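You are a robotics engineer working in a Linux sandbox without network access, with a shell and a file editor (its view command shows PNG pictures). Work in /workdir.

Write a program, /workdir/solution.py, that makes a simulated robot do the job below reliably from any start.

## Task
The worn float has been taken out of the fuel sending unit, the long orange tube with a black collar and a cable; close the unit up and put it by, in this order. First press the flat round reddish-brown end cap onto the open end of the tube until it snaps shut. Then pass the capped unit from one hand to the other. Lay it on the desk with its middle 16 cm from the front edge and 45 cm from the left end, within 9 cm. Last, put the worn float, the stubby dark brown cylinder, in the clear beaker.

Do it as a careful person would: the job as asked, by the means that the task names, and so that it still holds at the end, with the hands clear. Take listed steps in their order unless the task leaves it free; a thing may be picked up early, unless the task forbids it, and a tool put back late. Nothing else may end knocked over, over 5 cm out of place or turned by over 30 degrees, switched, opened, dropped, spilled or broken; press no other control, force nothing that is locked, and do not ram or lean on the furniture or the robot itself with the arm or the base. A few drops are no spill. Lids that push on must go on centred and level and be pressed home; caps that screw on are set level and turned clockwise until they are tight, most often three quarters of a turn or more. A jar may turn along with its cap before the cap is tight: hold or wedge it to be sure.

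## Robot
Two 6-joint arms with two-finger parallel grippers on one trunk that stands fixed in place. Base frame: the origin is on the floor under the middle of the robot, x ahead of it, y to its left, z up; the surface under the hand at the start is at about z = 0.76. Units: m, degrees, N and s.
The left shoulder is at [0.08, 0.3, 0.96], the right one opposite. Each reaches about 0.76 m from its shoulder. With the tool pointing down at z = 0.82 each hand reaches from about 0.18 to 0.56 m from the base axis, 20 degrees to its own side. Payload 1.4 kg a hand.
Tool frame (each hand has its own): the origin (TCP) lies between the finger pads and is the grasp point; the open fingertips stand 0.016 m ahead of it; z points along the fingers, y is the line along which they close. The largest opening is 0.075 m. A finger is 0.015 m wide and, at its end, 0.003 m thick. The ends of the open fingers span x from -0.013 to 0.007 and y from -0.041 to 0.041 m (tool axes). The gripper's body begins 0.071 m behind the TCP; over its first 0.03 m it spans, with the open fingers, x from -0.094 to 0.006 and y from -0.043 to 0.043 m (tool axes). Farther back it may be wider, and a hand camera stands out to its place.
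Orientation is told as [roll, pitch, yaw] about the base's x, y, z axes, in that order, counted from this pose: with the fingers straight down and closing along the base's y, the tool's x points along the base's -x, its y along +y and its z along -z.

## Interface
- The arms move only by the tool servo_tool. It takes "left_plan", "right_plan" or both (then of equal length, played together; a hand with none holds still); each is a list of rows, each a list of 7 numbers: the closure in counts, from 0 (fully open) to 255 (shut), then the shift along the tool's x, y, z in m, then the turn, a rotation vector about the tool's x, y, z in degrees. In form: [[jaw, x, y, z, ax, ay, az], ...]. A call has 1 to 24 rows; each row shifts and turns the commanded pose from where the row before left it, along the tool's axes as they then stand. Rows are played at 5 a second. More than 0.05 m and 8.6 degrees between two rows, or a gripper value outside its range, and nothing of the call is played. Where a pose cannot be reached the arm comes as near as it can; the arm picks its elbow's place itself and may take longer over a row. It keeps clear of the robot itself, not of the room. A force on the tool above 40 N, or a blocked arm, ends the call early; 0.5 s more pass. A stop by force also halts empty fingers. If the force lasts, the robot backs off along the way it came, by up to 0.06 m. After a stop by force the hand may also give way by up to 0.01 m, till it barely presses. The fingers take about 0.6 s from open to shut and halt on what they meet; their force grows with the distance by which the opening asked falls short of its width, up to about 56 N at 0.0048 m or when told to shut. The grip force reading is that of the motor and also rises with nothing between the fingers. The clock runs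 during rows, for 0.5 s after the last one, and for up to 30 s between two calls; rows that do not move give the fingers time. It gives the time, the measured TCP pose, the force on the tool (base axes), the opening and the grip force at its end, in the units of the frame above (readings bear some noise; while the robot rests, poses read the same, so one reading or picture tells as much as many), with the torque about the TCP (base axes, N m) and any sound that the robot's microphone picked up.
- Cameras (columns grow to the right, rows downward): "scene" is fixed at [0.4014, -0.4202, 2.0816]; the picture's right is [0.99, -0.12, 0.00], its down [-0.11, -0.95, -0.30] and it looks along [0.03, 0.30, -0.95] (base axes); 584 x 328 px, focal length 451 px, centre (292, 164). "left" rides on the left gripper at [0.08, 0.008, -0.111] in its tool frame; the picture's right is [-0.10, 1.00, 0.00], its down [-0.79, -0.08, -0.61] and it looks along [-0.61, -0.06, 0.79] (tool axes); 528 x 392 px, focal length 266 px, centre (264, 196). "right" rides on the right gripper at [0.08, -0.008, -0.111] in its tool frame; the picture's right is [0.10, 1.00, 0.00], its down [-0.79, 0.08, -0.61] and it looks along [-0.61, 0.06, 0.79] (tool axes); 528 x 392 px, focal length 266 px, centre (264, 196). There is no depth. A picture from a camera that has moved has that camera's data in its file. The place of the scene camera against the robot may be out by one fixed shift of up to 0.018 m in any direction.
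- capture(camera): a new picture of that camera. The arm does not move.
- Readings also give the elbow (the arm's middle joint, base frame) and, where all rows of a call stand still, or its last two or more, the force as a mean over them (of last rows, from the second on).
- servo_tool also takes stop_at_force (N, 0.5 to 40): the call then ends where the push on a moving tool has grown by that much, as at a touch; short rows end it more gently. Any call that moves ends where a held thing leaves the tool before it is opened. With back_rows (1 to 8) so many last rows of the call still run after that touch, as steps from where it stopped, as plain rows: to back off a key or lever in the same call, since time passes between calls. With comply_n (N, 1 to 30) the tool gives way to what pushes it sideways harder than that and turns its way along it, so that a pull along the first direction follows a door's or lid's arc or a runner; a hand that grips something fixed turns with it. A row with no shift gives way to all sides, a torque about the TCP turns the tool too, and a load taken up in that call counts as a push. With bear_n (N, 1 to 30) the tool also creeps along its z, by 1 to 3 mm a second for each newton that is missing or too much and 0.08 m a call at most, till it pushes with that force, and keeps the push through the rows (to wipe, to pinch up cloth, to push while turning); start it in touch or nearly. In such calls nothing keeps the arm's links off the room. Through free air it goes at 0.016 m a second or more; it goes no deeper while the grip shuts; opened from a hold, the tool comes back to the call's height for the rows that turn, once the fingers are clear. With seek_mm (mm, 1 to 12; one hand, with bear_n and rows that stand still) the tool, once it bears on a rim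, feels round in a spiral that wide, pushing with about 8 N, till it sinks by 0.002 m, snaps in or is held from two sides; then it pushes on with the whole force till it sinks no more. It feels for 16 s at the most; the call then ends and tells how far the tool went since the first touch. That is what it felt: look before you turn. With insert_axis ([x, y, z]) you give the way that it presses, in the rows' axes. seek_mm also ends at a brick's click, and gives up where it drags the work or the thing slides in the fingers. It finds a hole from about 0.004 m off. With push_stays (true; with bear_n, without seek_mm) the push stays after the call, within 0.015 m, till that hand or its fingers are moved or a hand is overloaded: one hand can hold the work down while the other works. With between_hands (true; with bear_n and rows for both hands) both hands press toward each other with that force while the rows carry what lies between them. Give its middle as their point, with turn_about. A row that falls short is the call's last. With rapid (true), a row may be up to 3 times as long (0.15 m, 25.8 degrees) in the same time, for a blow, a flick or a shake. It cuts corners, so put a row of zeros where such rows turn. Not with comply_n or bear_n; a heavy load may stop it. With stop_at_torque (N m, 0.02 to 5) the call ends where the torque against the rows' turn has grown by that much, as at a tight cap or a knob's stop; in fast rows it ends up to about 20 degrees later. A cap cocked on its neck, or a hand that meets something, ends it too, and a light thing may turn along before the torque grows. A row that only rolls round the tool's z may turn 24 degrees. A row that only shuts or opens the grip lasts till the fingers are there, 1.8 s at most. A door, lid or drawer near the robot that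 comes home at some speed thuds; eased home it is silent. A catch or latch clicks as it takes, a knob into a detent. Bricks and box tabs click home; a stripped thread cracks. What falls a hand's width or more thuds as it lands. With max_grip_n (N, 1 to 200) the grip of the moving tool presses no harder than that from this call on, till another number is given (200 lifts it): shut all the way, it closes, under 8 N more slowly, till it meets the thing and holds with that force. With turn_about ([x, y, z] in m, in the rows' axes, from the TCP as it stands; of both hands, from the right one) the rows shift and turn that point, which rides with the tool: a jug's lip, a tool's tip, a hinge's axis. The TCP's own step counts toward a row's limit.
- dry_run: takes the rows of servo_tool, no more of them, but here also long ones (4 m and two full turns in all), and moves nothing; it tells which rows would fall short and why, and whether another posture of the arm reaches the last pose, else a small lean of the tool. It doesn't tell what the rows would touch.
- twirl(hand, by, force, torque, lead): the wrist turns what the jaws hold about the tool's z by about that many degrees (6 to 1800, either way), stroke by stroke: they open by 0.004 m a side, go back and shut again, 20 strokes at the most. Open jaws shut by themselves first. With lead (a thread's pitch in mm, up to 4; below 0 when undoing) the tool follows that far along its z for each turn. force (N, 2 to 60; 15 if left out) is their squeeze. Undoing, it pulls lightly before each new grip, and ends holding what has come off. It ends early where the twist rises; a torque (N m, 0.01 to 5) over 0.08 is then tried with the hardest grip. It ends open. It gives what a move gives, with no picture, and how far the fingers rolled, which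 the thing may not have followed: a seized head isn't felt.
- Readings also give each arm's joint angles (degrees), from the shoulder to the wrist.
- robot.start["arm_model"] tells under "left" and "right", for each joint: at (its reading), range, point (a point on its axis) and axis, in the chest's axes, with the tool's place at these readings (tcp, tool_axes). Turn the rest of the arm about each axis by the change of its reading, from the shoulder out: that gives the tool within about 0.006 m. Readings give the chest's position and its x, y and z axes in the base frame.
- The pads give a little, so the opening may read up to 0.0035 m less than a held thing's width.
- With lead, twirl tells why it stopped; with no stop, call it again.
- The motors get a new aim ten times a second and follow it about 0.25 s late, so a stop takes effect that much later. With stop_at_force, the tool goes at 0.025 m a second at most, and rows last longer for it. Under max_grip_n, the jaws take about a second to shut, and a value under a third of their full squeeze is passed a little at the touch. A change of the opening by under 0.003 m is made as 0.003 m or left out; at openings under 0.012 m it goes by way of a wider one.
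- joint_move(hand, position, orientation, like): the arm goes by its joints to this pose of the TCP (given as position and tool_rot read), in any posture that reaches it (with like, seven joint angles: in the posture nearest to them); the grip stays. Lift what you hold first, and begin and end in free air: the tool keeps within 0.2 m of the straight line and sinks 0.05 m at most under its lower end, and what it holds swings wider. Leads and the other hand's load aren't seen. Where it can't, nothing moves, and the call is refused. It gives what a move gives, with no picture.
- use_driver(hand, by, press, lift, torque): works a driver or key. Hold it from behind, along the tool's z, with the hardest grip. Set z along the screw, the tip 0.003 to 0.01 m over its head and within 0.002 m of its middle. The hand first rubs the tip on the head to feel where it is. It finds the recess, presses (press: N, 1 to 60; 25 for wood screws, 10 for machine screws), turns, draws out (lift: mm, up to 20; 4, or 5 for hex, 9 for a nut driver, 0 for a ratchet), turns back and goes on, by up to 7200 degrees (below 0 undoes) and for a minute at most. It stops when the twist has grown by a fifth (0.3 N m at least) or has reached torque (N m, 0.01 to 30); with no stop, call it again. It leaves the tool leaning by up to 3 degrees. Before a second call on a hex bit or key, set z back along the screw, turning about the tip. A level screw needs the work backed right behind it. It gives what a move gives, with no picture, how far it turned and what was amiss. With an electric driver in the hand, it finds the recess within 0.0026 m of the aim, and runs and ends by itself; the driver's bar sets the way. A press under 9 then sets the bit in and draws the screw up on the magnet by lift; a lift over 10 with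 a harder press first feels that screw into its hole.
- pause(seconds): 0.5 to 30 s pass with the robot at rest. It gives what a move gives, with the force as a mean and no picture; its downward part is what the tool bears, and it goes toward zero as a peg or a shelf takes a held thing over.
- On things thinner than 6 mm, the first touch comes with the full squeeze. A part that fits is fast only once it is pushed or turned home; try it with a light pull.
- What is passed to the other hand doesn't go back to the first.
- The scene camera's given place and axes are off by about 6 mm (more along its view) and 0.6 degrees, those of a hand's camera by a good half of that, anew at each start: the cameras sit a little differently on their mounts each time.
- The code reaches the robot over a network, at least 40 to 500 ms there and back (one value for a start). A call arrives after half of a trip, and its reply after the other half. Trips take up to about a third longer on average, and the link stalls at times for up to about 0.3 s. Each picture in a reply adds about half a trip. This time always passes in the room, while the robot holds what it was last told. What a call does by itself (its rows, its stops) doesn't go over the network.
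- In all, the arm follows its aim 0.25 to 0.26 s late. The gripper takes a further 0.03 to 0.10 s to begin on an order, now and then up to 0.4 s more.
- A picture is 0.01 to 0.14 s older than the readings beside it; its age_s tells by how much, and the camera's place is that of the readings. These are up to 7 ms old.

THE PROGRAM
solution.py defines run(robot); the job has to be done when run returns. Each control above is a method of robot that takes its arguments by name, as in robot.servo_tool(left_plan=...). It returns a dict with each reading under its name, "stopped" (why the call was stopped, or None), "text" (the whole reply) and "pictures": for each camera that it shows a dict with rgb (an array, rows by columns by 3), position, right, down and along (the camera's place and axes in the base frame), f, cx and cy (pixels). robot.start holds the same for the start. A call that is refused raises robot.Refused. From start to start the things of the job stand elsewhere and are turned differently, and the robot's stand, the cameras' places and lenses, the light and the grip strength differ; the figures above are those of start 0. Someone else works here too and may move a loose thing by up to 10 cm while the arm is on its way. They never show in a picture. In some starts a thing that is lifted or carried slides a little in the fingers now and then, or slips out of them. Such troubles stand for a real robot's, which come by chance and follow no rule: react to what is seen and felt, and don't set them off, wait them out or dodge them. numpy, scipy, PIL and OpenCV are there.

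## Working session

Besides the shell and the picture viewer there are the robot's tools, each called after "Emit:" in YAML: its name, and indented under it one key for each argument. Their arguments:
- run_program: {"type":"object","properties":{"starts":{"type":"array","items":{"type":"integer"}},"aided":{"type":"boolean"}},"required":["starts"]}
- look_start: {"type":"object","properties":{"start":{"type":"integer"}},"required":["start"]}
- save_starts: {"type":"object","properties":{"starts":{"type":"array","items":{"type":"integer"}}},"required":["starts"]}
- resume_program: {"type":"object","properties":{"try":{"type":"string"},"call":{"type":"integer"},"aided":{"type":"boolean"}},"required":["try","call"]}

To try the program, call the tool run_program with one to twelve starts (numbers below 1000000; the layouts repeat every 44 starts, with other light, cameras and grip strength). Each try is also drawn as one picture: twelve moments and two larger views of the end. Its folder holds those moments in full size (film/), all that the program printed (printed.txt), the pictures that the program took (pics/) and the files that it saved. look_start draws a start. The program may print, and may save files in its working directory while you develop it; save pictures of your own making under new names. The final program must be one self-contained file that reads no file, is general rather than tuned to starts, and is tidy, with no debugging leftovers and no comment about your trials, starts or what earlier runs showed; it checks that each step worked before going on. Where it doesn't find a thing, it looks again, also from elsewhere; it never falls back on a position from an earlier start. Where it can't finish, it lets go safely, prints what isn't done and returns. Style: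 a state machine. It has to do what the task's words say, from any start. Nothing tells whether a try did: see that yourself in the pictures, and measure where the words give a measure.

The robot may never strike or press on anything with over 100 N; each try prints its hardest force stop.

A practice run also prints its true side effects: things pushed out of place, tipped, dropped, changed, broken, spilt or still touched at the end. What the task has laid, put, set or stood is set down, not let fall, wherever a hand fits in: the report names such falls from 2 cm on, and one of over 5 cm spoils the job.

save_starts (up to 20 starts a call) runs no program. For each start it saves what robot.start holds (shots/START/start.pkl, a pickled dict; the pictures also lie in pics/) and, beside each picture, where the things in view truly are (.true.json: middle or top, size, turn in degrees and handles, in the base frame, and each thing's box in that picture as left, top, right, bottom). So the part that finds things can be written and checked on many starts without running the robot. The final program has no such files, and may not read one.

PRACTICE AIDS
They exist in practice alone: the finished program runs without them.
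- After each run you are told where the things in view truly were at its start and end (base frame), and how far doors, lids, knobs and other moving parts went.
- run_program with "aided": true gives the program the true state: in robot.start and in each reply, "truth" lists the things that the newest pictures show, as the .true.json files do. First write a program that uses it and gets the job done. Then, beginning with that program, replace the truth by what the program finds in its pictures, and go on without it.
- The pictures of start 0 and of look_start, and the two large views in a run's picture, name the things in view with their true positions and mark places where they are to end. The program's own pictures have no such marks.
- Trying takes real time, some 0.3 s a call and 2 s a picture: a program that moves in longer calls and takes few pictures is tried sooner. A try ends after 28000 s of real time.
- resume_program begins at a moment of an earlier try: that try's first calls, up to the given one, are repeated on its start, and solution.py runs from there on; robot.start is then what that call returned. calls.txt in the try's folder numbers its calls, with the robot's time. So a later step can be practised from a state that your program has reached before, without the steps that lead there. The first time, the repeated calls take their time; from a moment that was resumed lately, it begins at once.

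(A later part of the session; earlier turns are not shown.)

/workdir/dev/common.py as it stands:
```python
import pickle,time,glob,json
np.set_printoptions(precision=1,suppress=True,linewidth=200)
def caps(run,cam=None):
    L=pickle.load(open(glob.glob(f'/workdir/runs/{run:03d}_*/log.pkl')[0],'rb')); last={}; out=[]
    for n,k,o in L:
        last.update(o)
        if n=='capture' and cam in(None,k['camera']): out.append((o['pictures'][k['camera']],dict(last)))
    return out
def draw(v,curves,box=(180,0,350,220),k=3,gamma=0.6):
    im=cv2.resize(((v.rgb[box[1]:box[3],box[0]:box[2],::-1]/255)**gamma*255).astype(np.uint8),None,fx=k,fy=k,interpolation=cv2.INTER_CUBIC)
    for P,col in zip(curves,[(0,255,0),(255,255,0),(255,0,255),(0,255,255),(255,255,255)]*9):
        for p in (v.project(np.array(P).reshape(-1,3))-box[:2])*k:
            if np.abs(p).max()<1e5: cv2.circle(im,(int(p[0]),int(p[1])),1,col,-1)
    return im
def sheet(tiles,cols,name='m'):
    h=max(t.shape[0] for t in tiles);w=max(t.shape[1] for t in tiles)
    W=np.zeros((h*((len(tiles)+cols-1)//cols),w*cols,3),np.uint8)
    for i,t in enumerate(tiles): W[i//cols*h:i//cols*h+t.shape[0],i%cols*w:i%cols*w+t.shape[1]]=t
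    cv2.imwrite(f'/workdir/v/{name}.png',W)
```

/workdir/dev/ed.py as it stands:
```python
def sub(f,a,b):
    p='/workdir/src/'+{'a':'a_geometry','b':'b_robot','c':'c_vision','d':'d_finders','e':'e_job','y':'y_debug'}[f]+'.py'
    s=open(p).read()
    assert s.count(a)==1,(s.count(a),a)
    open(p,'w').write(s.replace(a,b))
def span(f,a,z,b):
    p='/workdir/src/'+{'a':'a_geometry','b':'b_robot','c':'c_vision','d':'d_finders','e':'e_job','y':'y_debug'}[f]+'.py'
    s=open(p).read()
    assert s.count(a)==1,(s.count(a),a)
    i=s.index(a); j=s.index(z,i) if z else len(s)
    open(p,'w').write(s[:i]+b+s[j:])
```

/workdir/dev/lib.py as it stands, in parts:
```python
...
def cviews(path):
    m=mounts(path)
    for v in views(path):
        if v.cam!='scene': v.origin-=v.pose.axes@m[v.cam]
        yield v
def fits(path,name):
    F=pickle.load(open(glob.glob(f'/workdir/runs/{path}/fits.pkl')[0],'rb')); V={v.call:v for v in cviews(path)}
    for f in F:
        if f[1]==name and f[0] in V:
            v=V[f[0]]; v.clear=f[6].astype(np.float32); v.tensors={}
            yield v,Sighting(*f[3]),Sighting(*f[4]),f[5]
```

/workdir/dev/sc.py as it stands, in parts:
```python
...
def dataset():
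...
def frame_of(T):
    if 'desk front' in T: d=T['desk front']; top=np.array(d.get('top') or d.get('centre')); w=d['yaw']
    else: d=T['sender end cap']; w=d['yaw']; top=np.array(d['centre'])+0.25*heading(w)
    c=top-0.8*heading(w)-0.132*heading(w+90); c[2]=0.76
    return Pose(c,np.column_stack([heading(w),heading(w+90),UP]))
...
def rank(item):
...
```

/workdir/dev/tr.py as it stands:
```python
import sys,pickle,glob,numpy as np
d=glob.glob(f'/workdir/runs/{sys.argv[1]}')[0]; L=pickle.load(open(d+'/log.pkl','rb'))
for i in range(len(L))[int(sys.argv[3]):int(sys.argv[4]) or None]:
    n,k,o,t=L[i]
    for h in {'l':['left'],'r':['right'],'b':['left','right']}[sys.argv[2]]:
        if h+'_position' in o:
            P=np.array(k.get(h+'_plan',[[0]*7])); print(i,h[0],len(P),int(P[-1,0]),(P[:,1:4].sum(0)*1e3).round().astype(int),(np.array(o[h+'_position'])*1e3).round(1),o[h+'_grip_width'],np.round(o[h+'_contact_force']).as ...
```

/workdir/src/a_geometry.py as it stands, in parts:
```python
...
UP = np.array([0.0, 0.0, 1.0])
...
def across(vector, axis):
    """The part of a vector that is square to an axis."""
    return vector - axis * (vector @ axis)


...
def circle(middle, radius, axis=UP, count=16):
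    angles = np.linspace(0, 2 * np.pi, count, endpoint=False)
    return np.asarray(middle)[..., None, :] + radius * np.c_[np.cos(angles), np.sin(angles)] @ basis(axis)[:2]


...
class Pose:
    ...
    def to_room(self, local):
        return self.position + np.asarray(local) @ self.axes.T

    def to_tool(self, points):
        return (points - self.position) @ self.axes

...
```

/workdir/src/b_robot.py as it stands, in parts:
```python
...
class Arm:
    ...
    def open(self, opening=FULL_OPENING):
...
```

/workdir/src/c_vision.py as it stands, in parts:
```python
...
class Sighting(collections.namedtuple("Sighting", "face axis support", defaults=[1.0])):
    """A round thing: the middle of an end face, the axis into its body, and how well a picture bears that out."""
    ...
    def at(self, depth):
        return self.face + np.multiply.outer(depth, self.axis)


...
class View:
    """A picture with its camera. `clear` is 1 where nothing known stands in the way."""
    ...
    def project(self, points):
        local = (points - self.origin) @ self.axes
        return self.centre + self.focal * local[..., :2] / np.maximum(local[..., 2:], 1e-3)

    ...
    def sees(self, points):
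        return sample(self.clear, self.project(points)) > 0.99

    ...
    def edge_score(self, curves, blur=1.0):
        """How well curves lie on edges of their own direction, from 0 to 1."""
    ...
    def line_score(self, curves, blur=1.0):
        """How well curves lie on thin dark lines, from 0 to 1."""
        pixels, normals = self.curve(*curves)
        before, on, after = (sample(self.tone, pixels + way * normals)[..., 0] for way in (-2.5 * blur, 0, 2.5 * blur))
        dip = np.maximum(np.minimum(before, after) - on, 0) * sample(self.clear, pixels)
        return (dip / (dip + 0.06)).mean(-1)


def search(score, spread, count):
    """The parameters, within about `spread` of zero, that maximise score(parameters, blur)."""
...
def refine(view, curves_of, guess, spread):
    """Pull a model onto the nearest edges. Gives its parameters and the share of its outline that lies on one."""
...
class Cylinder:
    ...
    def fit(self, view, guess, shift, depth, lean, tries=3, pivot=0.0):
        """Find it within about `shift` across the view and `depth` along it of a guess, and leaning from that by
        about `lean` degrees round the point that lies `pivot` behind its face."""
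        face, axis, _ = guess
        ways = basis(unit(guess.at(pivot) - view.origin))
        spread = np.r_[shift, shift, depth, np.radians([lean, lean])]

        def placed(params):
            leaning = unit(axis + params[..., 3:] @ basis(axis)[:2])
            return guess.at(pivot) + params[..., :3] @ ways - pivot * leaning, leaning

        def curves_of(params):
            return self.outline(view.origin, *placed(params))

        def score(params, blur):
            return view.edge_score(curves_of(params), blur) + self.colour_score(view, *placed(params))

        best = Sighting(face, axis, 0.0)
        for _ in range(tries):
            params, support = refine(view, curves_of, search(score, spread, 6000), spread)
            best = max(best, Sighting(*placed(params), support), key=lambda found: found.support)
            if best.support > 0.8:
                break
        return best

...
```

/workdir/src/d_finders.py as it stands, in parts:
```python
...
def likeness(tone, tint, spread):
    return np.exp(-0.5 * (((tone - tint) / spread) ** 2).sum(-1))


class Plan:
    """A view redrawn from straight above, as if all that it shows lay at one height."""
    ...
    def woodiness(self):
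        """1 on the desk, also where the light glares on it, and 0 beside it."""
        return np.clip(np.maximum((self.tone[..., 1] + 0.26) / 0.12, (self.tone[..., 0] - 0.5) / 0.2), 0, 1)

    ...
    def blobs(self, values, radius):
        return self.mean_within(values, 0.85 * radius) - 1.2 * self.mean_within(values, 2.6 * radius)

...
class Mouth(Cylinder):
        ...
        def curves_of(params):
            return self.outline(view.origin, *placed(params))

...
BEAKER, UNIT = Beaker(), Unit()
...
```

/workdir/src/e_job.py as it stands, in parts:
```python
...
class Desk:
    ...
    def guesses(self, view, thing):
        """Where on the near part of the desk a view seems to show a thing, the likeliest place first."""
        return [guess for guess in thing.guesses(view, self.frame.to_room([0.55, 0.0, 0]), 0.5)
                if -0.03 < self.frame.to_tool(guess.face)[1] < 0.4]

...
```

View /workdir/v/m.png

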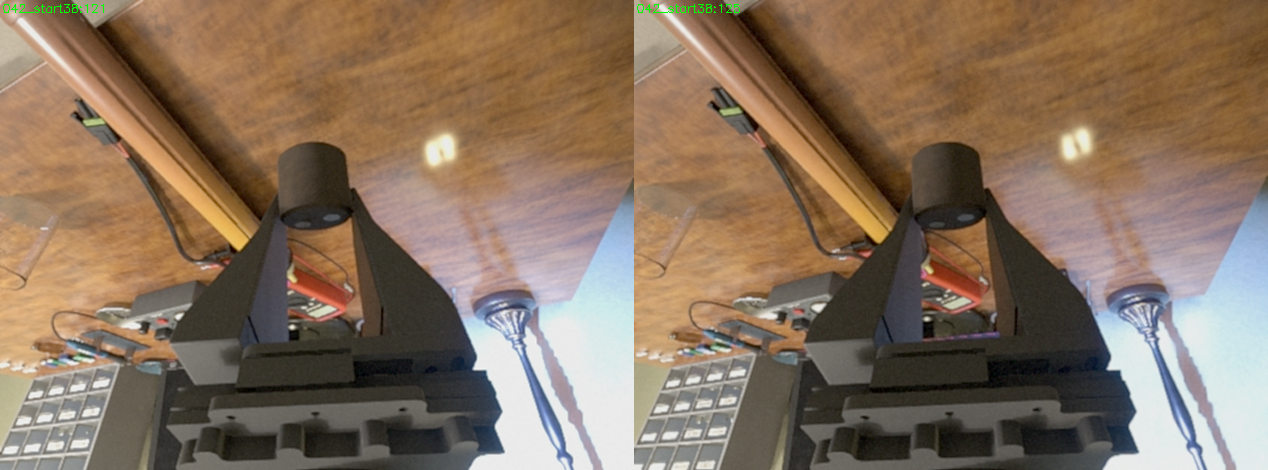

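```bash
cd /workdir && python3 - <<'E'
exec(open('dev/lib.py').read())
for v in cviews('042_start38'):
    if v.call in (7,26,104) or 119<v.call<145:
        print(v.call,v.cam,v.origin)
        if v.call not in (121,125,131,135,139):
            for g in BEAKER.guesses(v,np.array([0.35,-0.05,0.76]),0.5): print('    ',g.face,round(g.support,2))
E
python3 dev/show.py 3 0 0 584 392 0.8 042_start38:104,127,129,131,133,135,137,139,141
```

```text
7 scene [0.633 0.12  1.729]
     [ 0.798 -0.408  0.854] 0.52
     [0.466 0.168 0.854] 0.51
     [ 0.516 -0.208  0.854] 0.51
     [ 0.778 -0.39   0.854] 0.5
26 scene [0.633 0.12  1.729]
     [ 0.798 -0.408  0.854] 0.51
     [0.458 0.174 0.854] 0.51
     [ 0.582 -0.108  0.854] 0.51
     [ 0.776 -0.27   0.854] 0.49
104 scene [0.633 0.12  1.729]
     [0.468 0.198 0.854] 0.54
     [ 0.798 -0.408  0.854] 0.52
     [ 0.778 -0.39   0.854] 0.49
     [ 0.516 -0.208  0.854] 0.49
121 left [0.313 0.244 1.041]
123 scene [0.633 0.12  1.729]
     [0.47  0.194 0.854] 0.54
     [ 0.798 -0.408  0.854] 0.51
     [0.706 0.082 0.854] 0.5
     [ 0.778 -0.39   0.854] 0.49
125 left [0.311 0.242 1.045]
127 left [0.247 0.416 1.109]
129 left [0.281 0.323 1.11 ]
     [0.58  0.04  0.854] 0.54
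     [ 0.754 -0.12   0.854] 0.45
     [0.622 0.054 0.854] 0.4
     [0.658 0.138 0.854] 0.38
131 left [0.414 0.13  1.018]
133 left [0.274 0.228 1.109]
     [ 0.534 -0.262  0.854] 0.74
     [0.372 0.124 0.854] 0.42
     [ 0.544 -0.194  0.854] 0.38
     [0.642 0.062 0.854] 0.38
135 left [0.236 0.207 1.045]
137 left [0.222 0.146 1.111]
     [ 0.548 -0.278  0.854] 0.51
     [0.632 0.06  0.854] 0.44
     [ 0.578 -0.01   0.854] 0.43
     [0.742 0.054 0.854] 0.43
139 left [0.431 0.151 0.982]
141 left [0.18  0.486 1.107]
```

View /workdir/v/m.png

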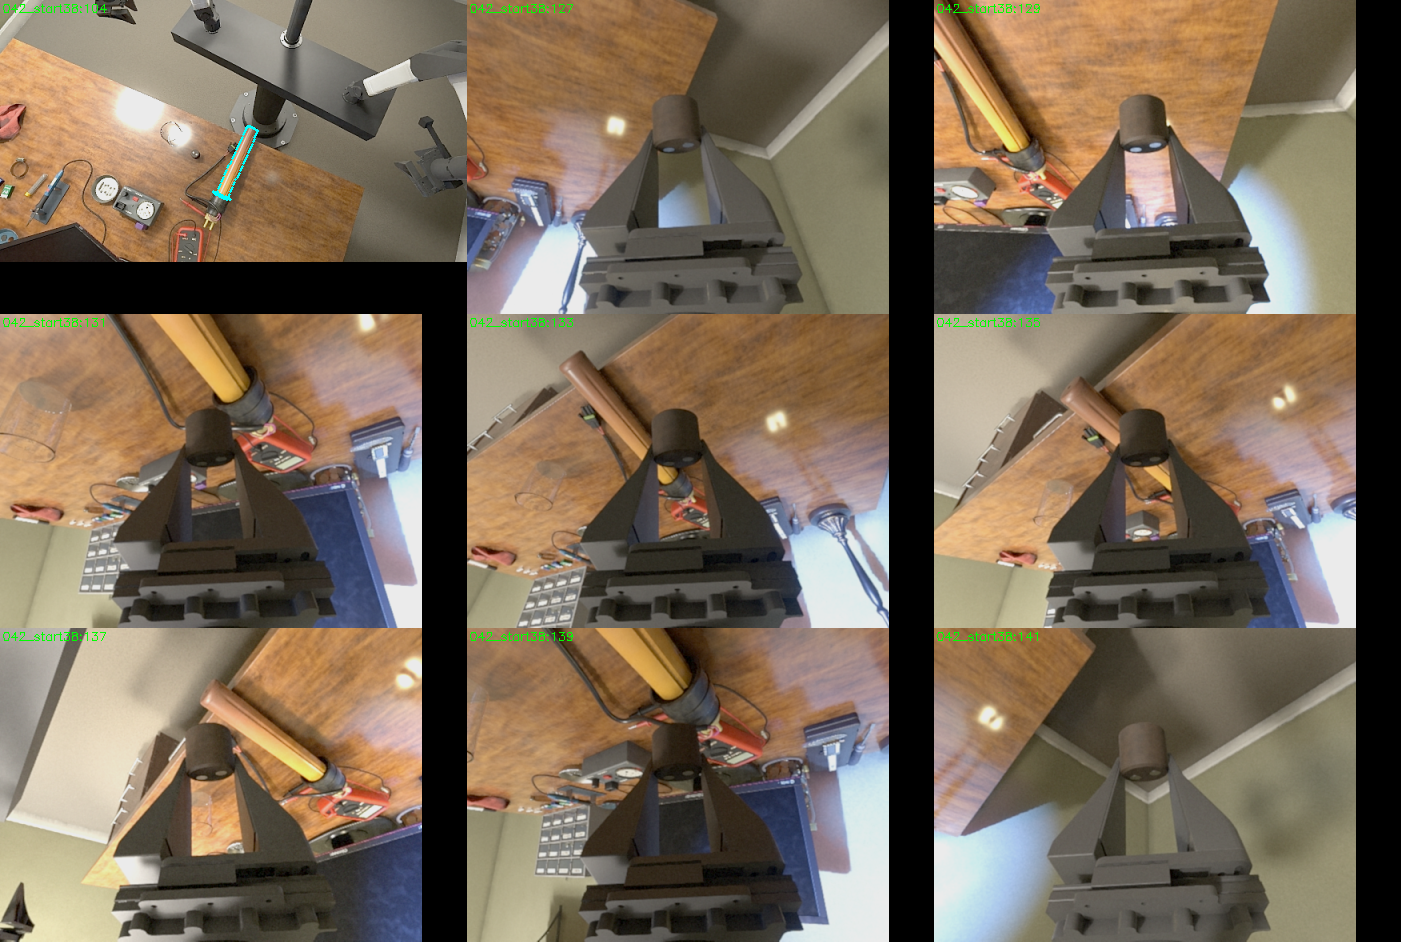

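```bash
cd /workdir && cat dev/sc.py; cat dev/common.py | head -30; ls shots | tr '\n' ' '; nproc
```

```text
exec(open('/workdir/dev/lib.py').read())
def dataset():
    if os.path.exists('/workdir/v/sc.pkl'): return pickle.load(open('/workdir/v/sc.pkl','rb'))
    LAY={}; D={}
    for s in sorted(map(int,os.listdir('/workdir/shots'))):
        o,T=shot(s); LAY.setdefault(s%44,{}).update(T)
        vis=truth({'truth':json.load(open(f'/workdir/shots/{s}/pics/000_scene.true.json'))})
        D[s]=(o['pictures']['scene'],set(vis))
    for d in sorted(glob.glob('/workdir/runs/0*_start*')):
        if int(d.split('/')[-1][:3])<24: continue
        if not os.path.exists(d+'/log.pkl'): continue
        L=pickle.load(open(d+'/log.pkl','rb')); c=[o for n,k,o,t in L if n=='capture' and k['camera']=='scene' and t=='survey']
        s=int(d.split('start')[1])
        if c: D[s]=(c[-1]['pictures']['scene'],set(LAY[s%44]))
    R=[(s,p,vis,LAY[s%44]) for s,(p,vis) in D.items()]
    pickle.dump(R,open('/workdir/v/sc.pkl','wb')); return R
def frame_of(T):
    if 'desk front' in T: d=T['desk front']; top=np.array(d.get('top') or d.get('centre')); w=d['yaw']
    else: d=T['sender end cap']; w=d['yaw']; top=np.array(d['centre'])+0.25*heading(w)
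    c=top-0.8*heading(w)-0.132*heading(w+90); c[2]=0.76
    return Pose(c,np.column_stack([heading(w),heading(w+90),UP]))
NAMES={'sender end cap':CAP,'old sender float':FLOAT,'lab beaker':BEAKER}
def rank(item):
    s,p,vis,T=item; v=View(p); F=frame_of(T); out=[]
    for n,th in NAMES.items():
        if n not in vis: continue
        G=[g for g in th.guesses(v,F.to_room([0.55,0,0]),0.5) if -0.03<F.to_tool(g.face)[1]<0.4]
        ok=[np.linalg.norm((g.face-T[n]['centre'])[:2])<0.045 for g in G]
        r=ok.index(True) if any(ok) else 9
        out.append((s,th.name,r,G[r].support if r<9 else 0,max([g.support for g,o in zip(G,ok) if not o],default=0),G[r] if r<9 else None))
    return out
if __name__=='__main__':
    import multiprocessing as mp,time
    t=time.time()
    with mp.Pool() as P: R=sum(P.map(rank,dataset()),[])
    for n in('cap','float','beaker'):
        X=[r for r in R if r[1]==n]; print(n,len(X),'bad',[(r[0],r[2]) for r in X if r[2]],'true',np.percentile([r[3] for r in X],[2,10,50]),'false',np.percentile([r[4] for r in X],[50,90,98]))
    pickle.dump([r[:5]+(tuple(r[5]) if r[5] else None,) for r in R],open('/workdir/v/rank.pkl','wb')); print(time.time()-t)
import pickle,time,glob,json
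np.set_printoptions(precision=1,suppress=True,linewidth=200)
def caps(run,cam=None):
    L=pickle.load(open(glob.glob(f'/workdir/runs/{run:03d}_*/log.pkl')[0],'rb')); last={}; out=[]
    for n,k,o in L:
        last.update(o)
        if n=='capture' and cam in(None,k['camera']): out.append((o['pictures'][k['camera']],dict(last)))
    return out
def draw(v,curves,box=(180,0,350,220),k=3,gamma=0.6):
    im=cv2.resize(((v.rgb[box[1]:box[3],box[0]:box[2],::-1]/255)**gamma*255).astype(np.uint8),None,fx=k,fy=k,interpolation=cv2.INTER_CUBIC)
    for P,col in zip(curves,[(0,255,0),(255,255,0),(255,0,255),(0,255,255),(255,255,255)]*9):
        for p in (v.project(np.array(P).reshape(-1,3))-box[:2])*k:
            if np.abs(p).max()<1e5: cv2.circle(im,(int(p[0]),int(p[1])),1,col,-1)
    return im
def sheet(tiles,cols,name='m'):
    h=max(t.shape[0] for t in tiles);w=max(t.shape[1] for t in tiles)
    W=np.zeros((h*((len(tiles)+cols-1)//cols),w*cols,3),np.uint8)
    for i,t in enumerate(tiles): W[i//cols*h:i//cols*h+t.shape[0],i%cols*w:i%cols*w+t.shape[1]]=t
    cv2.imwrite(f'/workdir/v/{name}.png',W)
0 1 10 100 101 102 103 104 105 106 107 108 11 110 111 112 113 114 115 116 117 118 119 12 120 121 122 123 124 125 126 127 128 129 13 130 131 132 133 134 135 136 137 138 139 14 140 141 142 143 144 145 146 147 148 149 15 150 151 152 154 155 156 157 158 159 16 160 161 17 18 19 2 20 21 22 23 24 25 26 27 28 29 3 30 31 32 33 34 35 36 37 38 39 4 40 41 42 43 44 45 46 47 48 49 5 50 51 52 53 54 55 56 57 58 59 6 7 8 9 2
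```

```bash
cd /workdir && rm v/sc.pkl; python3 dev/sc.py; python3 - <<'E'
exec(open('dev/sc.py').read().split("if __name__")[0])
D=dataset()
seen=set()
for s,p,vis,T in D:
    if s%44 in seen: continue
    seen.add(s%44); F=frame_of(T)
    print(s%44,*[ (n.split()[-1],np.round(T[n]['centre'][:2],2).tolist(), np.round(F.to_tool(np.array(T[n]['centre']))[:2],2).tolist()) for n in ('old sender float','lab beaker') if n in T])
E
```

```text
cap 119 bad [] true [1.002 1.073 1.145] false [0.716 0.789 0.833]
float 121 bad [(24, 2), (51, 1), (132, 2), (161, 1)] true [0.971 1.04  1.131] false [0.92  1.011 1.047]
beaker 121 bad [(38, 3), (44, 9), (47, 9), (103, 1), (113, 9), (117, 1), (122, 2), (129, 9), (134, 9), (135, 9), (146, 3), (147, 9), (161, 1)] true [0.    0.494 0.83 ] false [0.481 0.537 0.592]
36.000011920928955
0 ('float', [0.34, -0.16], [0.66, 0.02]) ('beaker', [0.48, -0.32], [0.8, 0.17])
1 ('float', [0.39, -0.02], [0.56, 0.06]) ('beaker', [0.43, -0.19], [0.74, 0.08])
2 ('float', [0.32, -0.16], [0.58, 0.05]) ('beaker', [0.49, -0.36], [0.77, 0.24])
3 ('float', [0.39, -0.08], [0.53, 0.03]) ('beaker', [0.47, -0.31], [0.77, 0.11])
4 ('float', [0.37, -0.06], [0.57, 0.05]) ('beaker', [0.5, -0.11], [0.63, 0.18])
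5 ('float', [0.38, -0.13], [0.63, 0.07]) ('beaker', [0.51, -0.14], [0.65, 0.19])
6 ('float', [0.39, -0.22], [0.73, 0.04]) ('beaker', [0.49, -0.21], [0.72, 0.15])
7 ('float', [0.37, -0.23], [0.7, 0.07]) ('beaker', [0.46, -0.22], [0.7, 0.17])
8 ('float', [0.32, -0.09], [0.59, 0.02]) ('beaker', [0.43, -0.21], [0.69, 0.15])
9 ('float', [0.42, -0.18], [0.72, 0.11]) ('beaker', [0.56, -0.15], [0.71, 0.24])
10 ('float', [0.45, -0.09], [0.64, 0.08]) ('beaker', [0.59, -0.1], [0.67, 0.21])
11 ('float', [0.4, -0.09], [0.61, 0.04]) ('beaker', [0.59, -0.28], [0.79, 0.24])
12 ('float', [0.45, -0.11], [0.65, 0.12]) ('beaker', [0.57, -0.16], [0.69, 0.24])
13 ('float', [0.36, -0.02], [0.55, 0.05]) ('beaker', [0.53, -0.14], [0.67, 0.22])
14 ('float', [0.36, -0.12], [0.58, 0.05]) ('beaker', [0.42, -0.27], [0.72, 0.13])
15 ('float', [0.36, -0.25], [0.73, 0.07]) ('beaker', [0.44, -0.31], [0.78, 0.15])
16 ('float', [0.49, -0.12], [0.61, 0.2]) ('beaker', [0.49, -0.29], [0.79, 0.19])
17 ('float', [0.48, -0.12], [0.7, 0.16]) ('beaker', [0.48, -0.21], [0.8, 0.15])
18 ('float', [0.38, -0.07], [0.59, 0.04]) ('beaker', [0.39, -0.25], [0.77, 0.06])
19 ('float', [0.54, -0.12], [0.6, 0.21]) ('beaker', [0.37, -0.16], [0.67, 0.04])
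20 ('float', [0.44, -0.05], [0.65, 0.09]) ('beaker', [0.44, -0.14], [0.73, 0.08])
21 ('float', [0.47, 0.26], [0.56, 0.2]) ('beaker', [0.43, 0.08], [0.67, 0.06])
22 ('float', [0.39, -0.04], [0.57, 0.07]) ('beaker', [0.5, -0.12], [0.64, 0.18])
23 ('float', [0.37, -0.1], [0.65, 0.03]) ('beaker', [0.52, -0.2], [0.77, 0.17])
24 ('float', [0.35, -0.11], [0.64, 0.02]) ('beaker', [0.53, -0.25], [0.81, 0.19])
25 ('float', [0.5, -0.2], [0.69, 0.15]) ('beaker', [0.43, -0.27], [0.77, 0.09])
26 ('float', [0.36, -0.15], [0.7, 0.03]) ('beaker', [0.57, -0.22], [0.77, 0.24])
27 ('float', [0.36, 0.01], [0.55, 0.05]) ('beaker', [0.42, -0.16], [0.73, 0.09])
28 ('float', [0.38, -0.17], [0.67, 0.09]) ('beaker', [0.44, -0.25], [0.74, 0.14])
29 ('float', [0.36, -0.21], [0.65, 0.06]) ('beaker', [0.52, -0.38], [0.81, 0.23])
30 ('float', [0.38, -0.15], [0.64, 0.03]) ('beaker', [0.5, -0.19], [0.68, 0.15])
31 ('float', [0.52, -0.14], [0.63, 0.18]) ('beaker', [0.55, -0.29], [0.77, 0.22])
32 ('float', [0.35, -0.07], [0.62, 0.08]) ('beaker', [0.48, -0.17], [0.71, 0.21])
33 ('float', [0.29, -0.08], [0.59, 0.02]) ('beaker', [0.42, -0.25], [0.76, 0.17])
34 ('float', [0.37, -0.07], [0.56, 0.08]) ('beaker', [0.46, -0.31], [0.78, 0.19])
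35 ('float', [0.37, -0.14], [0.62, 0.05]) ('beaker', [0.42, -0.23], [0.72, 0.1])
36 ('float', [0.33, -0.17], [0.67, 0.03]) ('beaker', [0.56, -0.27], [0.79, 0.25])
37 ('float', [0.36, -0.23], [0.67, 0.03]) ('beaker', [0.52, -0.28], [0.71, 0.2])
38 ('float', [0.52, -0.1], [0.62, 0.14]) ('beaker', [0.51, -0.2], [0.72, 0.11])
39 ('float', [0.32, -0.11], [0.6, 0.01]) ('beaker', [0.43, -0.14], [0.63, 0.13])
40 ('float', [0.46, -0.19], [0.71, 0.07]) ('beaker', [0.55, -0.21], [0.74, 0.16])
41 ('float', [0.39, -0.08], [0.59, 0.04]) ('beaker', [0.44, -0.27], [0.78, 0.11])
42 ('float', [0.32, -0.09], [0.61, 0.04]) ('beaker', [0.31, -0.2], [0.73, 0.04])
43 ('float', [0.33, -0.08], [0.59, 0.05]) ('beaker', [0.43, -0.15], [0.65, 0.16])
```

```bash
cd /workdir && python3 - <<'E'
exec(open('dev/sc.py').read().split("if __name__")[0])
D={d[0]:d for d in dataset()}
R=[r for r in pickle.load(open('v/rank.pkl','rb')) if r[1]=='beaker']
R.sort(key=lambda r:r[3]-r[4])
tiles=[]
for r in R[:24]:
    s,p,vis,T=D[r[0]]; v=View(p); c=v.project(np.array(T['lab beaker']['centre'])).astype(int)
    x,y=np.clip(c-30,0,[584-60,328-60])
    im=draw(v,[],(x,y,x+60,y+60),3.5,0.8); cv2.putText(im,f'{s} {r[3]:.2f}/{r[4]:.2f}',(2,12),0,0.45,(0,255,0)); tiles.append(im)
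sheet(tiles,6)
E
```

```text
(no output)
```

View /workdir/v/m.png

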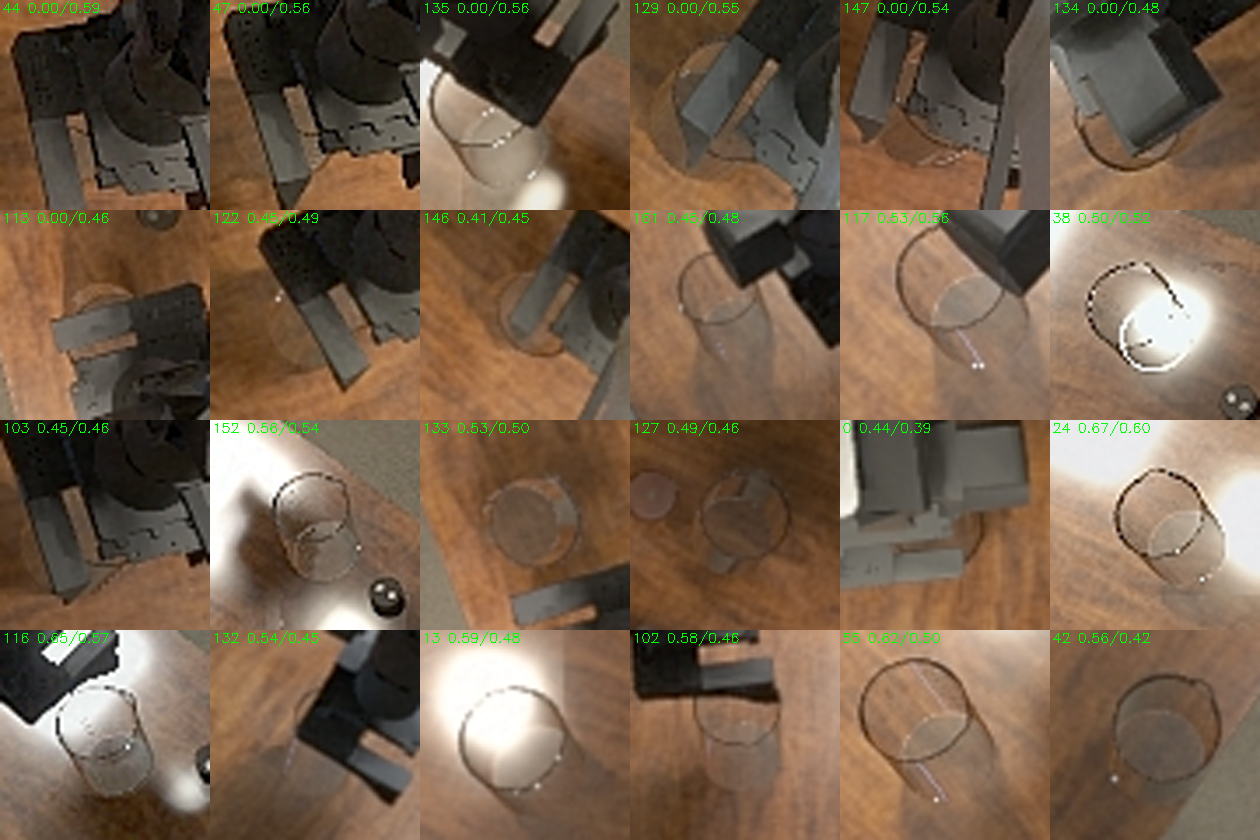

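```bash
cd /workdir && cat > dev/bk.py <<'E'
exec(open('/workdir/dev/sc.py').read().split("if __name__")[0])
OCC={44,47,135,129,147,134,113,122,146,161,117,103,0,132,102}
def feats(item):
    s,p,vis,T=item
    if s in OCC or 'lab beaker' not in vis: return None
    v=View(p); F=frame_of(T); self=BEAKER; middle=F.to_room([0.55,0,0])
    rim, foot = (Plan(v, middle, self.level - depth, 0.5) for depth in (0, self.foot_depth))
    rings = np.max([rim.rings(self.radius * scale) for scale in (0.88, 0.94, 1, 1.06, 1.12)], 0)
    grey = ndimage.maximum_filter(foot.blobs(likeness(foot.tone, self.tint, (0.25, 0.06, 0.1)) * foot.seen, self.foot_radius),7)
    wood=cv2.blur(rim.woodiness(),(51,51))
    y=F.to_tool(rim.points)[...,1]; ok=(y>-0.03)&(y<0.4)
    true=np.linalg.norm((rim.points-T['lab beaker']['centre'])[...,:2],axis=-1)<0.04
    cells=ok&((rings+0.7*grey>0.3)|(rings>0.3))
    # subpixel line score
    ring=circle(np.zeros(3),1,count=40)
    P=rim.points[cells]; tang=np.cross(UP,ring)
    ls=np.concatenate([v.line_score((P[i:i+5000,None]+self.radius*ring,np.broadcast_to(tang,(len(P[i:i+5000]),40,3))),0.9) for i in range(0,len(P),5000)])
    return s,np.c_[rings[cells],grey[cells],wood[cells],ls].astype(np.float32),true[cells]
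if __name__=='__main__':
    import multiprocessing as mp
    with mp.Pool() as P: R=[r for r in P.map(feats,dataset()) if r]
    pickle.dump(R,open('/workdir/v/bk.pkl','wb'))
E
python3 dev/bk.py; python3 - <<'E'
import pickle,numpy as np,itertools
np.set_printoptions(precision=2,suppress=True,linewidth=200)
R=pickle.load(open('/workdir/v/bk.pkl','rb')); out=[]
for w in itertools.product((0,0.5,1),(0,0.2,0.35,0.5,0.7),(0,0.15,0.3,0.5)):
    W=np.array(w+(1-w[0],)); m=np.array([((X[t]@W).max() if t.any() else 0,(X[~t]@W).max()) for s,X,t in R]); d=np.sort(m[:,0]-m[:,1])
    out.append((d[:6].mean(),w,d[:6],np.percentile(m[:,0],[0,10,50]),np.percentile(m[:,1],[50,90,100])))
for o in sorted(out,key=lambda o:-o[0])[:8]+[o for o in out if o[1]==(1,0.7,0)]: print(*o)
E
```

```text
0.060565048448431 (0.5, 0.7, 0) [0.01 0.04 0.06 0.08 0.09 0.09] [0.45 0.6  0.84] [0.43 0.49 0.66]
0.05342580177627194 (0, 0.7, 0) [-0.02  0.05  0.06  0.07  0.07  0.08] [0.42 0.57 0.82] [0.41 0.48 0.62]
0.049264180712634685 (0.5, 0.7, 0.15) [0.   0.05 0.05 0.06 0.06 0.08] [0.59 0.72 0.97] [0.56 0.63 0.8 ]
0.04311670461708365 (0.5, 0.5, 0.15) [-0.02  0.03  0.04  0.06  0.07  0.08] [0.51 0.66 0.88] [0.53 0.57 0.66]
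0.041991180779101946 (0.5, 0.5, 0) [-0.03  0.01  0.03  0.04  0.09  0.11] [0.37 0.55 0.75] [0.41 0.45 0.52]
0.04178333298962874 (0, 0.5, 0) [-0.02  0.02  0.03  0.06  0.08  0.09] [0.34 0.53 0.73] [0.39 0.44 0.54]
0.03586352640995751 (0, 0.5, 0.15) [-0.03  0.03  0.04  0.06  0.06  0.07] [0.48 0.65 0.87] [0.51 0.56 0.62]
0.035852304459937534 (1, 0.7, 0) [-0.02  0.02  0.03  0.03  0.07  0.08] [0.49 0.63 0.86] [0.49 0.55 0.71]
0.035852304459937534 (1, 0.7, 0) [-0.02  0.02  0.03  0.03  0.07  0.08] [0.49 0.63 0.86] [0.49 0.55 0.71]
```

```bash
cd /workdir && python3 - <<'E'
s=open('dev/bk.py').read()
s=s.replace("    return s,np.c_[rings[cells],grey[cells],wood[cells],ls]","""    def es(P,r): return np.concatenate([v.edge_score((P[i:i+5000,None]+r*ring,np.broadcast_to(tang,(len(P[i:i+5000]),40,3))),0.7) for i in range(0,len(P),5000)])
    fe=es(P-0.089*UP,0.031); re=es(P,0.037)
    return s,np.c_[rings[cells],grey[cells],wood[cells],ls,fe,re]""")
open('dev/bk.py','w').write(s)
E
python3 dev/bk.py; python3 - <<'E'
import pickle,numpy as np,itertools
np.set_printoptions(precision=2,suppress=True,linewidth=200)
R=pickle.load(open('/workdir/v/bk.pkl','rb')); out=[]
for w in itertools.product((0.5,1),(0,0.35,0.7),(0,0.2,0.4),(0,0.7,1.4),(0,0.7),(0,1,2)):
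    def f(X):
        r=w[0]*X[:,0]+(1-w[0])*X[:,3]
        return r+w[1]*X[:,1]+w[2]*X[:,2]+w[3]*X[:,4]+w[4]*X[:,5]+w[5]*r*X[:,1]
    m=np.array([(f(X[t]).max() if t.any() else 0,f(X[~t]).max()) for s,X,t in R]); d=np.sort(m[:,0]-m[:,1])
    out.append((round(d[:6].mean()/np.median(d),3),w,d[:6],np.percentile(m[:,0],[0,10,50]),np.percentile(m[:,1],[50,90,100])))
for o in sorted(out,key=lambda o:-o[0])[:8]+[o for o in sorted(out,key=lambda o:-o[0]) if o[1][0]==1 and o[1][3]==o[1][4]==0][:4]: print(*o)
E
```

```text
0.19 (0.5, 0.35, 0, 0.7, 0, 0) [0.03 0.05 0.06 0.09 0.09 0.1 ] [0.61 0.78 0.97] [0.6  0.67 0.79]
0.181 (0.5, 0.35, 0.2, 0.7, 0, 0) [0.05 0.05 0.05 0.06 0.11 0.11] [0.79 0.92 1.16] [0.75 0.83 0.89]
0.153 (0.5, 0.7, 0, 0, 0, 0) [0.01 0.04 0.06 0.08 0.09 0.09] [0.45 0.6  0.84] [0.43 0.49 0.66]
0.126 (0.5, 0.7, 0, 0.7, 0.7, 0) [-0.08  0.05  0.05  0.11  0.12  0.15] [0.93 1.18 1.45] [0.91 1.   1.12]
0.123 (0.5, 0.35, 0, 0.7, 0, 1) [0.01 0.06 0.08 0.08 0.09 0.1 ] [0.67 0.85 1.2 ] [0.61 0.68 0.79]
0.117 (0.5, 0, 0.2, 0.7, 0, 2) [-0.01  0.08  0.08  0.09  0.1   0.12] [0.79 0.97 1.45] [0.76 0.83 0.88]
0.114 (0.5, 0, 0.2, 0.7, 0, 1) [0.02 0.04 0.04 0.07 0.07 0.09] [0.72 0.89 1.23] [0.75 0.81 0.88]
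0.113 (0.5, 0.7, 0.2, 0.7, 0.7, 0) [-0.08  0.05  0.05  0.11  0.12  0.15] [1.08 1.32 1.64] [1.03 1.12 1.3 ]
0.099 (1, 0.7, 0, 0, 0, 0) [-0.02  0.02  0.03  0.03  0.07  0.08] [0.49 0.63 0.86] [0.49 0.55 0.71]
0.065 (1, 0.35, 0, 0, 0, 1) [-0.03 -0.01  0.02  0.03  0.06  0.1 ] [0.48 0.64 0.93] [0.49 0.53 0.63]
0.037 (1, 0.7, 0.2, 0, 0, 0) [-0.03  0.01  0.01  0.02  0.03  0.05] [0.67 0.79 1.04] [0.67 0.73 0.9 ]
0.013 (1, 0.35, 0.2, 0, 0, 1) [-0.05 -0.02  0.    0.    0.04  0.06] [0.66 0.8  1.11] [0.66 0.72 0.8 ]
```

```bash
cd /workdir && sed -n 55,104p runs/042_start36/notes.txt | cut -c1-330; python3 dev/tr.py 042_start36 b 203 213 | cut -c1-260
```

```text
[112] TEXT ['heard: thud', 'stopped in row 1 (right hand): the held thing left the tool; the commanded pose is now the measured one']
[113] SETBACK a move was stopped (stopped in row 1 (right hand): the held thing left the tool; the commanded pose is now the measured one)
[113] STATE recover
[118] STATE take_unit
[123] close unit <[513.1 31.4 802. ] [-0.994 0.053 -0.098] 0.81> [ 9. -9.3 3.5]
[126] close unit <[508.2 31.8 801.2] [-0.993 0.047 -0.113] 0.84> [-4.9 0.4 -0.8]
[128] close unit <[506.8 33.7 801.4] [-0.993 0.045 -0.113] 0.84> [-1.4 1.8 0.2]
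[134] unit in left 0.0431 <[-55.3 -0.2 8.6] [ 0.975 -0.005 -0.22 ] 0.72> was <[-55.4 0.2 7.9] [ 0.977 -0.001 -0.214] 0.84>
[134] STATE hand_over
[135] unit in left 0.0431 <[-55.3 -0.2 8.6] [ 0.975 -0.005 -0.22 ] 0.72> was <[-55.3 -0.2 8.6] [ 0.975 -0.005 -0.22 ] 0.72>
[135] pass [0.463 0.068 0.957] [0.412 0.066 0.958]
[136] TEXT ['the left forearm leant on something, up to 9 N']
[140] unit in left 0.0431 <[-55.6 -0. 8.8] [ 0.975 -0.003 -0.223] 0.75> was <[-55.3 -0.2 8.6] [ 0.975 -0.005 -0.22 ] 0.72>
[143] unit by right 0.09 <[517. 85.4 961.7] [-0.998 -0.06 -0.037] 0.69> [-2. 5.6 7.8]
[146] unit by right 0.045 <[517.7 88.3 963.7] [-0.929 -0.364 0.063] 0.59> [0.7 2.9 2. ]
[154] TEXT ['heard: thud, thud', 'stopped in row 6 (right hand): the held thing left the tool; the commanded pose is now the measured one']
[155] SETBACK a move was stopped (stopped in row 6 (right hand): the held thing left the tool; the commanded pose is now the measured one)
[155] STATE recover
[160] STATE take_unit
[164] TEXT ['right hand out of reach, approached as far as the arm can: row 19 (row 19: the arm would meet the other arm; short by 0.029 m and 4.0 degrees)']
[167] TEXT ['right hand out of reach, approached as far as the arm can: row 11 (row 11: the arm would meet the other arm; short by 0.017 m and 3.0 degrees)']
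[170] TEXT ['right hand out of reach, approached as far as the arm can: row 12 (row 12: the arm would meet the other arm; short by 0.017 m and 3.0 degrees)']
[171] SETBACK a pose was out of reach
[171] STATE recover
[175] STATE take_unit
[178] close unit <[422. 169.8 806.4] [-0.793 -0.595 -0.132] 0.74> [ 2.5 19.7 8.6]
[179] TEXT ['right hand out of reach, approached as far as the arm can: row 1 (row 1: the arm would meet the other arm; short by 0.029 m and 1.0 degrees)']
[181] TEXT ['right hand out of reach, approached as far as the arm can: row 1 (row 1: the arm would meet the other arm; short by 0.025 m and 1.0 degrees)']
[183] TEXT ['right hand out of reach, approached as far as the arm can: row 1 (row 1: the arm would meet the other arm; short by 0.026 m and 1.0 degrees)']
[184] SETBACK a pose was out of reach
[184] STATE recover
[188] STATE take_unit
[191] close unit <[422.2 169.9 807.5] [-0.794 -0.592 -0.136] 0.77> [0.169 0.175 1.153]
[193] close unit <[420.2 168.7 804.9] [-0.793 -0.594 -0.131] 0.85> [-2. -1.3 -2.6]
[195] close unit <[418.9 167.1 804.7] [-0.793 -0.594 -0.135] 0.82> [-1.3 -1.6 -0.2]
[200] TEXT ['right hand out of reach, approached as far as the arm can: row 3 (row 3: the arm would meet the other arm; short by 0.014 m and 0.0 degrees)']
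[202] TEXT ['right hand out of reach, approached as far as the arm can: row 2 (row 2: the arm would meet the other arm; short by 0.014 m and 0.0 degrees)']
[204] TEXT ['right hand out of reach, approached as far as the arm can: row 1 (row 1: the arm would meet the other arm; short by 0.008 m and 0.0 degrees)']
[205] SETBACK a pose was out of reach
[205] STATE recover
[207] TEXT ['right hand out of reach, approached as far as the arm can: row 1 (row 1: the arm would meet the other arm; short by 0.009 m and 0.0 degrees)']
[209] TEXT ['right hand out of reach, approached as far as the arm can: row 1 (row 1: the arm would meet the other arm; short by 0.01 m and 0.0 degrees)']
[211] TEXT ['right hand out of reach, approached as far as the arm can: row 1 (row 1: the arm would meet the other arm; short by 0.009 m and 0.0 degrees)']
[212] SETBACK a pose was out of reach
[212] STATE recover
[214] TEXT ['right hand out of reach, approached as far as the arm can: row 1 (row 1: the arm would meet the other arm; short by 0.004 m and 0.0 degrees)']
[216] TEXT ['right hand out of reach, approached as far as the arm can: row 1 (row 1: the arm would meet the other arm; short by 0.005 m and 0.0 degrees)']
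[218] TEXT ['right hand out of reach, approached as far as the arm can: row 1 (row 1: the arm would meet the other arm; short by 0.003 m and 0.0 degrees)']
[219] SETBACK a pose was out of reach
[219] STATE recover
203 l 1 0 [0 0 0] [ 393.8  212.  1089.7] 0.075 [ 1 -1 -2] [-5  9 79 74 51 19]
203 r 1 0 [0 0 0] [372.2 129.6 842.7] 0.0431 [ 5  8 -3] [53 57 51 53 90 16]
204 l 1 0 [0 0 0] [ 393.8  212.  1089.7] 0.075 [ 1 -1 -1] [-5  9 79 74 51 19]
204 r 4 255 [-26   9 -59] [371.4 128.  848. ] 0.0431 [-3 -5 -5] [53 57 50 54 90 16]
205 l 1 0 [0 0 0] [ 393.8  212.  1089.7] 0.075 [ 0 -1 -2] [-5  9 79 74 51 19]
205 r 1 0 [0 0 0] [370.9 128.5 848.3] 0.0431 [ 7  9 -2] [53 57 50 54 90 16]
206 l 1 0 [0 0 0] [ 393.8  212.  1089.7] 0.075 [ 0  0 -1] [-5  9 79 74 51 19]
206 r 3 255 [0 1 0] [371.5 127.9 847.9] 0.0431 [ 3  4 -2] [53 57 50 54 90 16]
207 l 1 0 [0 0 0] [ 393.8  212.  1089.7] 0.075 [ 0 -1 -1] [-5  9 79 74 51 19]
207 r 4 255 [ -1   0 -50] [371.4 128.  848.1] 0.0431 [ 4  3 -3] [53 57 50 54 90 16]
208 l 1 0 [0 0 0] [ 393.8  212.  1089.7] 0.075 [ 0 -1 -1] [-5  9 79 74 51 19]
208 r 1 0 [0 0 0] [371.6 127.8 847.7] 0.0431 [ 4  4 -2] [52 57 50 54 90 16]
209 l 1 0 [0 0 0] [ 393.8  212.  1089.7] 0.075 [ 0 -1 -2] [-5  9 79 74 51 19]
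209 r 4 255 [ -1   1 -50] [371.3 127.7 847.7] 0.0431 [ 4  6 -2] [53 57 50 54 90 16]
210 l 1 0 [0 0 0] [ 393.8  212.  1089.7] 0.075 [ 0 -1 -2] [-5  9 79 74 51 19]
210 r 1 0 [0 0 0] [371.4 127.7 846.6] 0.0431 [ 4  5 -1] [52 57 50 54 90 16]
211 l 1 0 [0 0 0] [ 393.8  212.  1089.7] 0.075 [ 0  0 -2] [-5  9 79 74 51 19]
211 r 4 255 [ -1   1 -50] [371.4 127.5 846.8] 0.0431 [ 5  7 -4] [52 57 50 54 90 16]
212 l 1 0 [0 0 0] [ 393.8  212.  1089.7] 0.075 [ 0 -2 -1] [-5  9 79 74 51 19]
212 r 1 0 [0 0 0] [371.4 126.4 844.2] 0.0431 [-6 -8 -5] [52 57 51 54 90 16]
```

```bash
cd /workdir && python3 - <<'E'
exec(open('dev/ed.py').read())
sub('c','''        best = Sighting(face, axis, 0.0)
        for _ in range(tries):
            params, support = refine(view, curves_of, search(score, spread, 6000), spread)
''','''        def shown(params):
            return view.sees(curves_of(params)[0]).mean() + 1e-6

        best = Sighting(face, axis, 0.0)
        for _ in range(tries):
            params, support = refine(view, curves_of, search(score, spread, 6000), spread)
            support *= min(shown(params) / shown(0 * params) / 0.85, 1)
''')
E
cat > dev/ho2.py <<'E'
exec(open('/workdir/dev/lib.py').read())
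import sys
def one(d):
    d=d.split('/')[-1]; X=[x for x in fits(d,'TUBE') if x[0].cam=='right' and x[0].tag=='hand_over']; out=d
    for i,(v,old,guess,a) in enumerate(X):
        doubt,lean=((0.012,4),(0.004,1.5))[i%2]
        if i%2: guess=f
        f=UNIT.shape.fit(v,guess,doubt,doubt,lean,pivot=0.11)
        out+=f' | {old.support:.2f}->{f.support:.2f} mv {1e3*np.linalg.norm(across(f.at(.11)-guess.at(.11),guess.axis)):.0f} ang {np.degrees(np.linalg.norm(f.axis-guess.axis)):.1f} vsold {1e3*np.linalg.norm(across(f.at(.11)-old.at(.11),guess.axis)):.0f}'
    return out
if __name__=='__main__':
    import multiprocessing as mp
    with mp.Pool() as P: print('\n'.join(P.map(one,sorted(sum((glob.glob(f'/workdir/runs/{a}') for a in sys.argv[1:]),[])))))
E
python3 dev/ho2.py '037_*' '042_*'
```

```text
037_start23 | 0.57->0.58 mv 17 ang 1.8 vsold 0 | 0.61->0.60 mv 6 ang 2.8 vsold 0
037_start24 | 0.55->0.64 mv 10 ang 2.5 vsold 6 | 0.48->0.58 mv 3 ang 1.2 vsold 1
037_start25 | 0.72->0.82 mv 13 ang 3.1 vsold 5 | 0.88->0.88 mv 1 ang 0.2 vsold 0
037_start26 | 0.76->0.74 mv 21 ang 7.5 vsold 0 | 0.66->0.75 mv 2 ang 0.2 vsold 3
037_start27 | 0.80->0.81 mv 8 ang 5.0 vsold 0 | 0.80->0.81 mv 1 ang 0.1 vsold 0
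037_start28 | 0.81->0.81 mv 13 ang 1.5 vsold 0 | 0.81->0.81 mv 1 ang 0.2 vsold 0
037_start29 | 0.84->0.84 mv 11 ang 8.2 vsold 0 | 0.81->0.78 mv 1 ang 1.1 vsold 2
037_start30 | 0.73->0.73 mv 8 ang 2.4 vsold 0 | 0.78->0.54 mv 6 ang 1.1 vsold 2
037_start31 | 0.81->0.81 mv 11 ang 2.5 vsold 0 | 0.88->0.88 mv 2 ang 0.3 vsold 0
037_start32 | 0.71->0.72 mv 15 ang 5.2 vsold 0 | 0.64->0.54 mv 5 ang 0.6 vsold 2
037_start33 | 0.68->0.68 mv 6 ang 1.2 vsold 0 | 0.76->0.76 mv 2 ang 0.0 vsold 0
037_start34 | 0.82->0.83 mv 14 ang 3.8 vsold 0 | 0.85->0.85 mv 2 ang 0.3 vsold 0
042_start30 | 0.72->0.73 mv 8 ang 2.7 vsold 0 | 0.61->0.49 mv 5 ang 0.7 vsold 3
042_start35 | 0.84->0.84 mv 2 ang 1.5 vsold 0 | 0.82->0.82 mv 2 ang 0.1 vsold 0
042_start36 | 0.64->0.69 mv 18 ang 4.1 vsold 7 | 0.60->0.54 mv 3 ang 2.3 vsold 29 | 0.69->0.69 mv 18 ang 7.1 vsold 0 | 0.59->0.59 mv 5 ang 1.7 vsold 30
042_start37 | 0.80->0.80 mv 13 ang 4.3 vsold 0 | 0.88->0.88 mv 0 ang 0.2 vsold 0
042_start38 | 0.71->0.84 mv 12 ang 2.8 vsold 7 | 0.78->0.78 mv 2 ang 1.1 vsold 0
042_start39 | 0.85->0.86 mv 6 ang 8.6 vsold 0 | 0.78->0.78 mv 0 ang 0.4 vsold 0
042_start40 | 0.74->0.74 mv 10 ang 0.7 vsold 0 | 0.72->0.51 mv 4 ang 0.7 vsold 1
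042_start41 | 0.67->0.66 mv 15 ang 8.8 vsold 0 | 0.78->0.78 mv 2 ang 0.3 vsold 0
042_start42 | 0.72->0.72 mv 16 ang 6.5 vsold 0 | 0.81->0.82 mv 6 ang 3.3 vsold 0
042_start43 | 0.63->0.65 mv 24 ang 6.7 vsold 0 | 0.60->0.62 mv 4 ang 1.4 vsold 1
```

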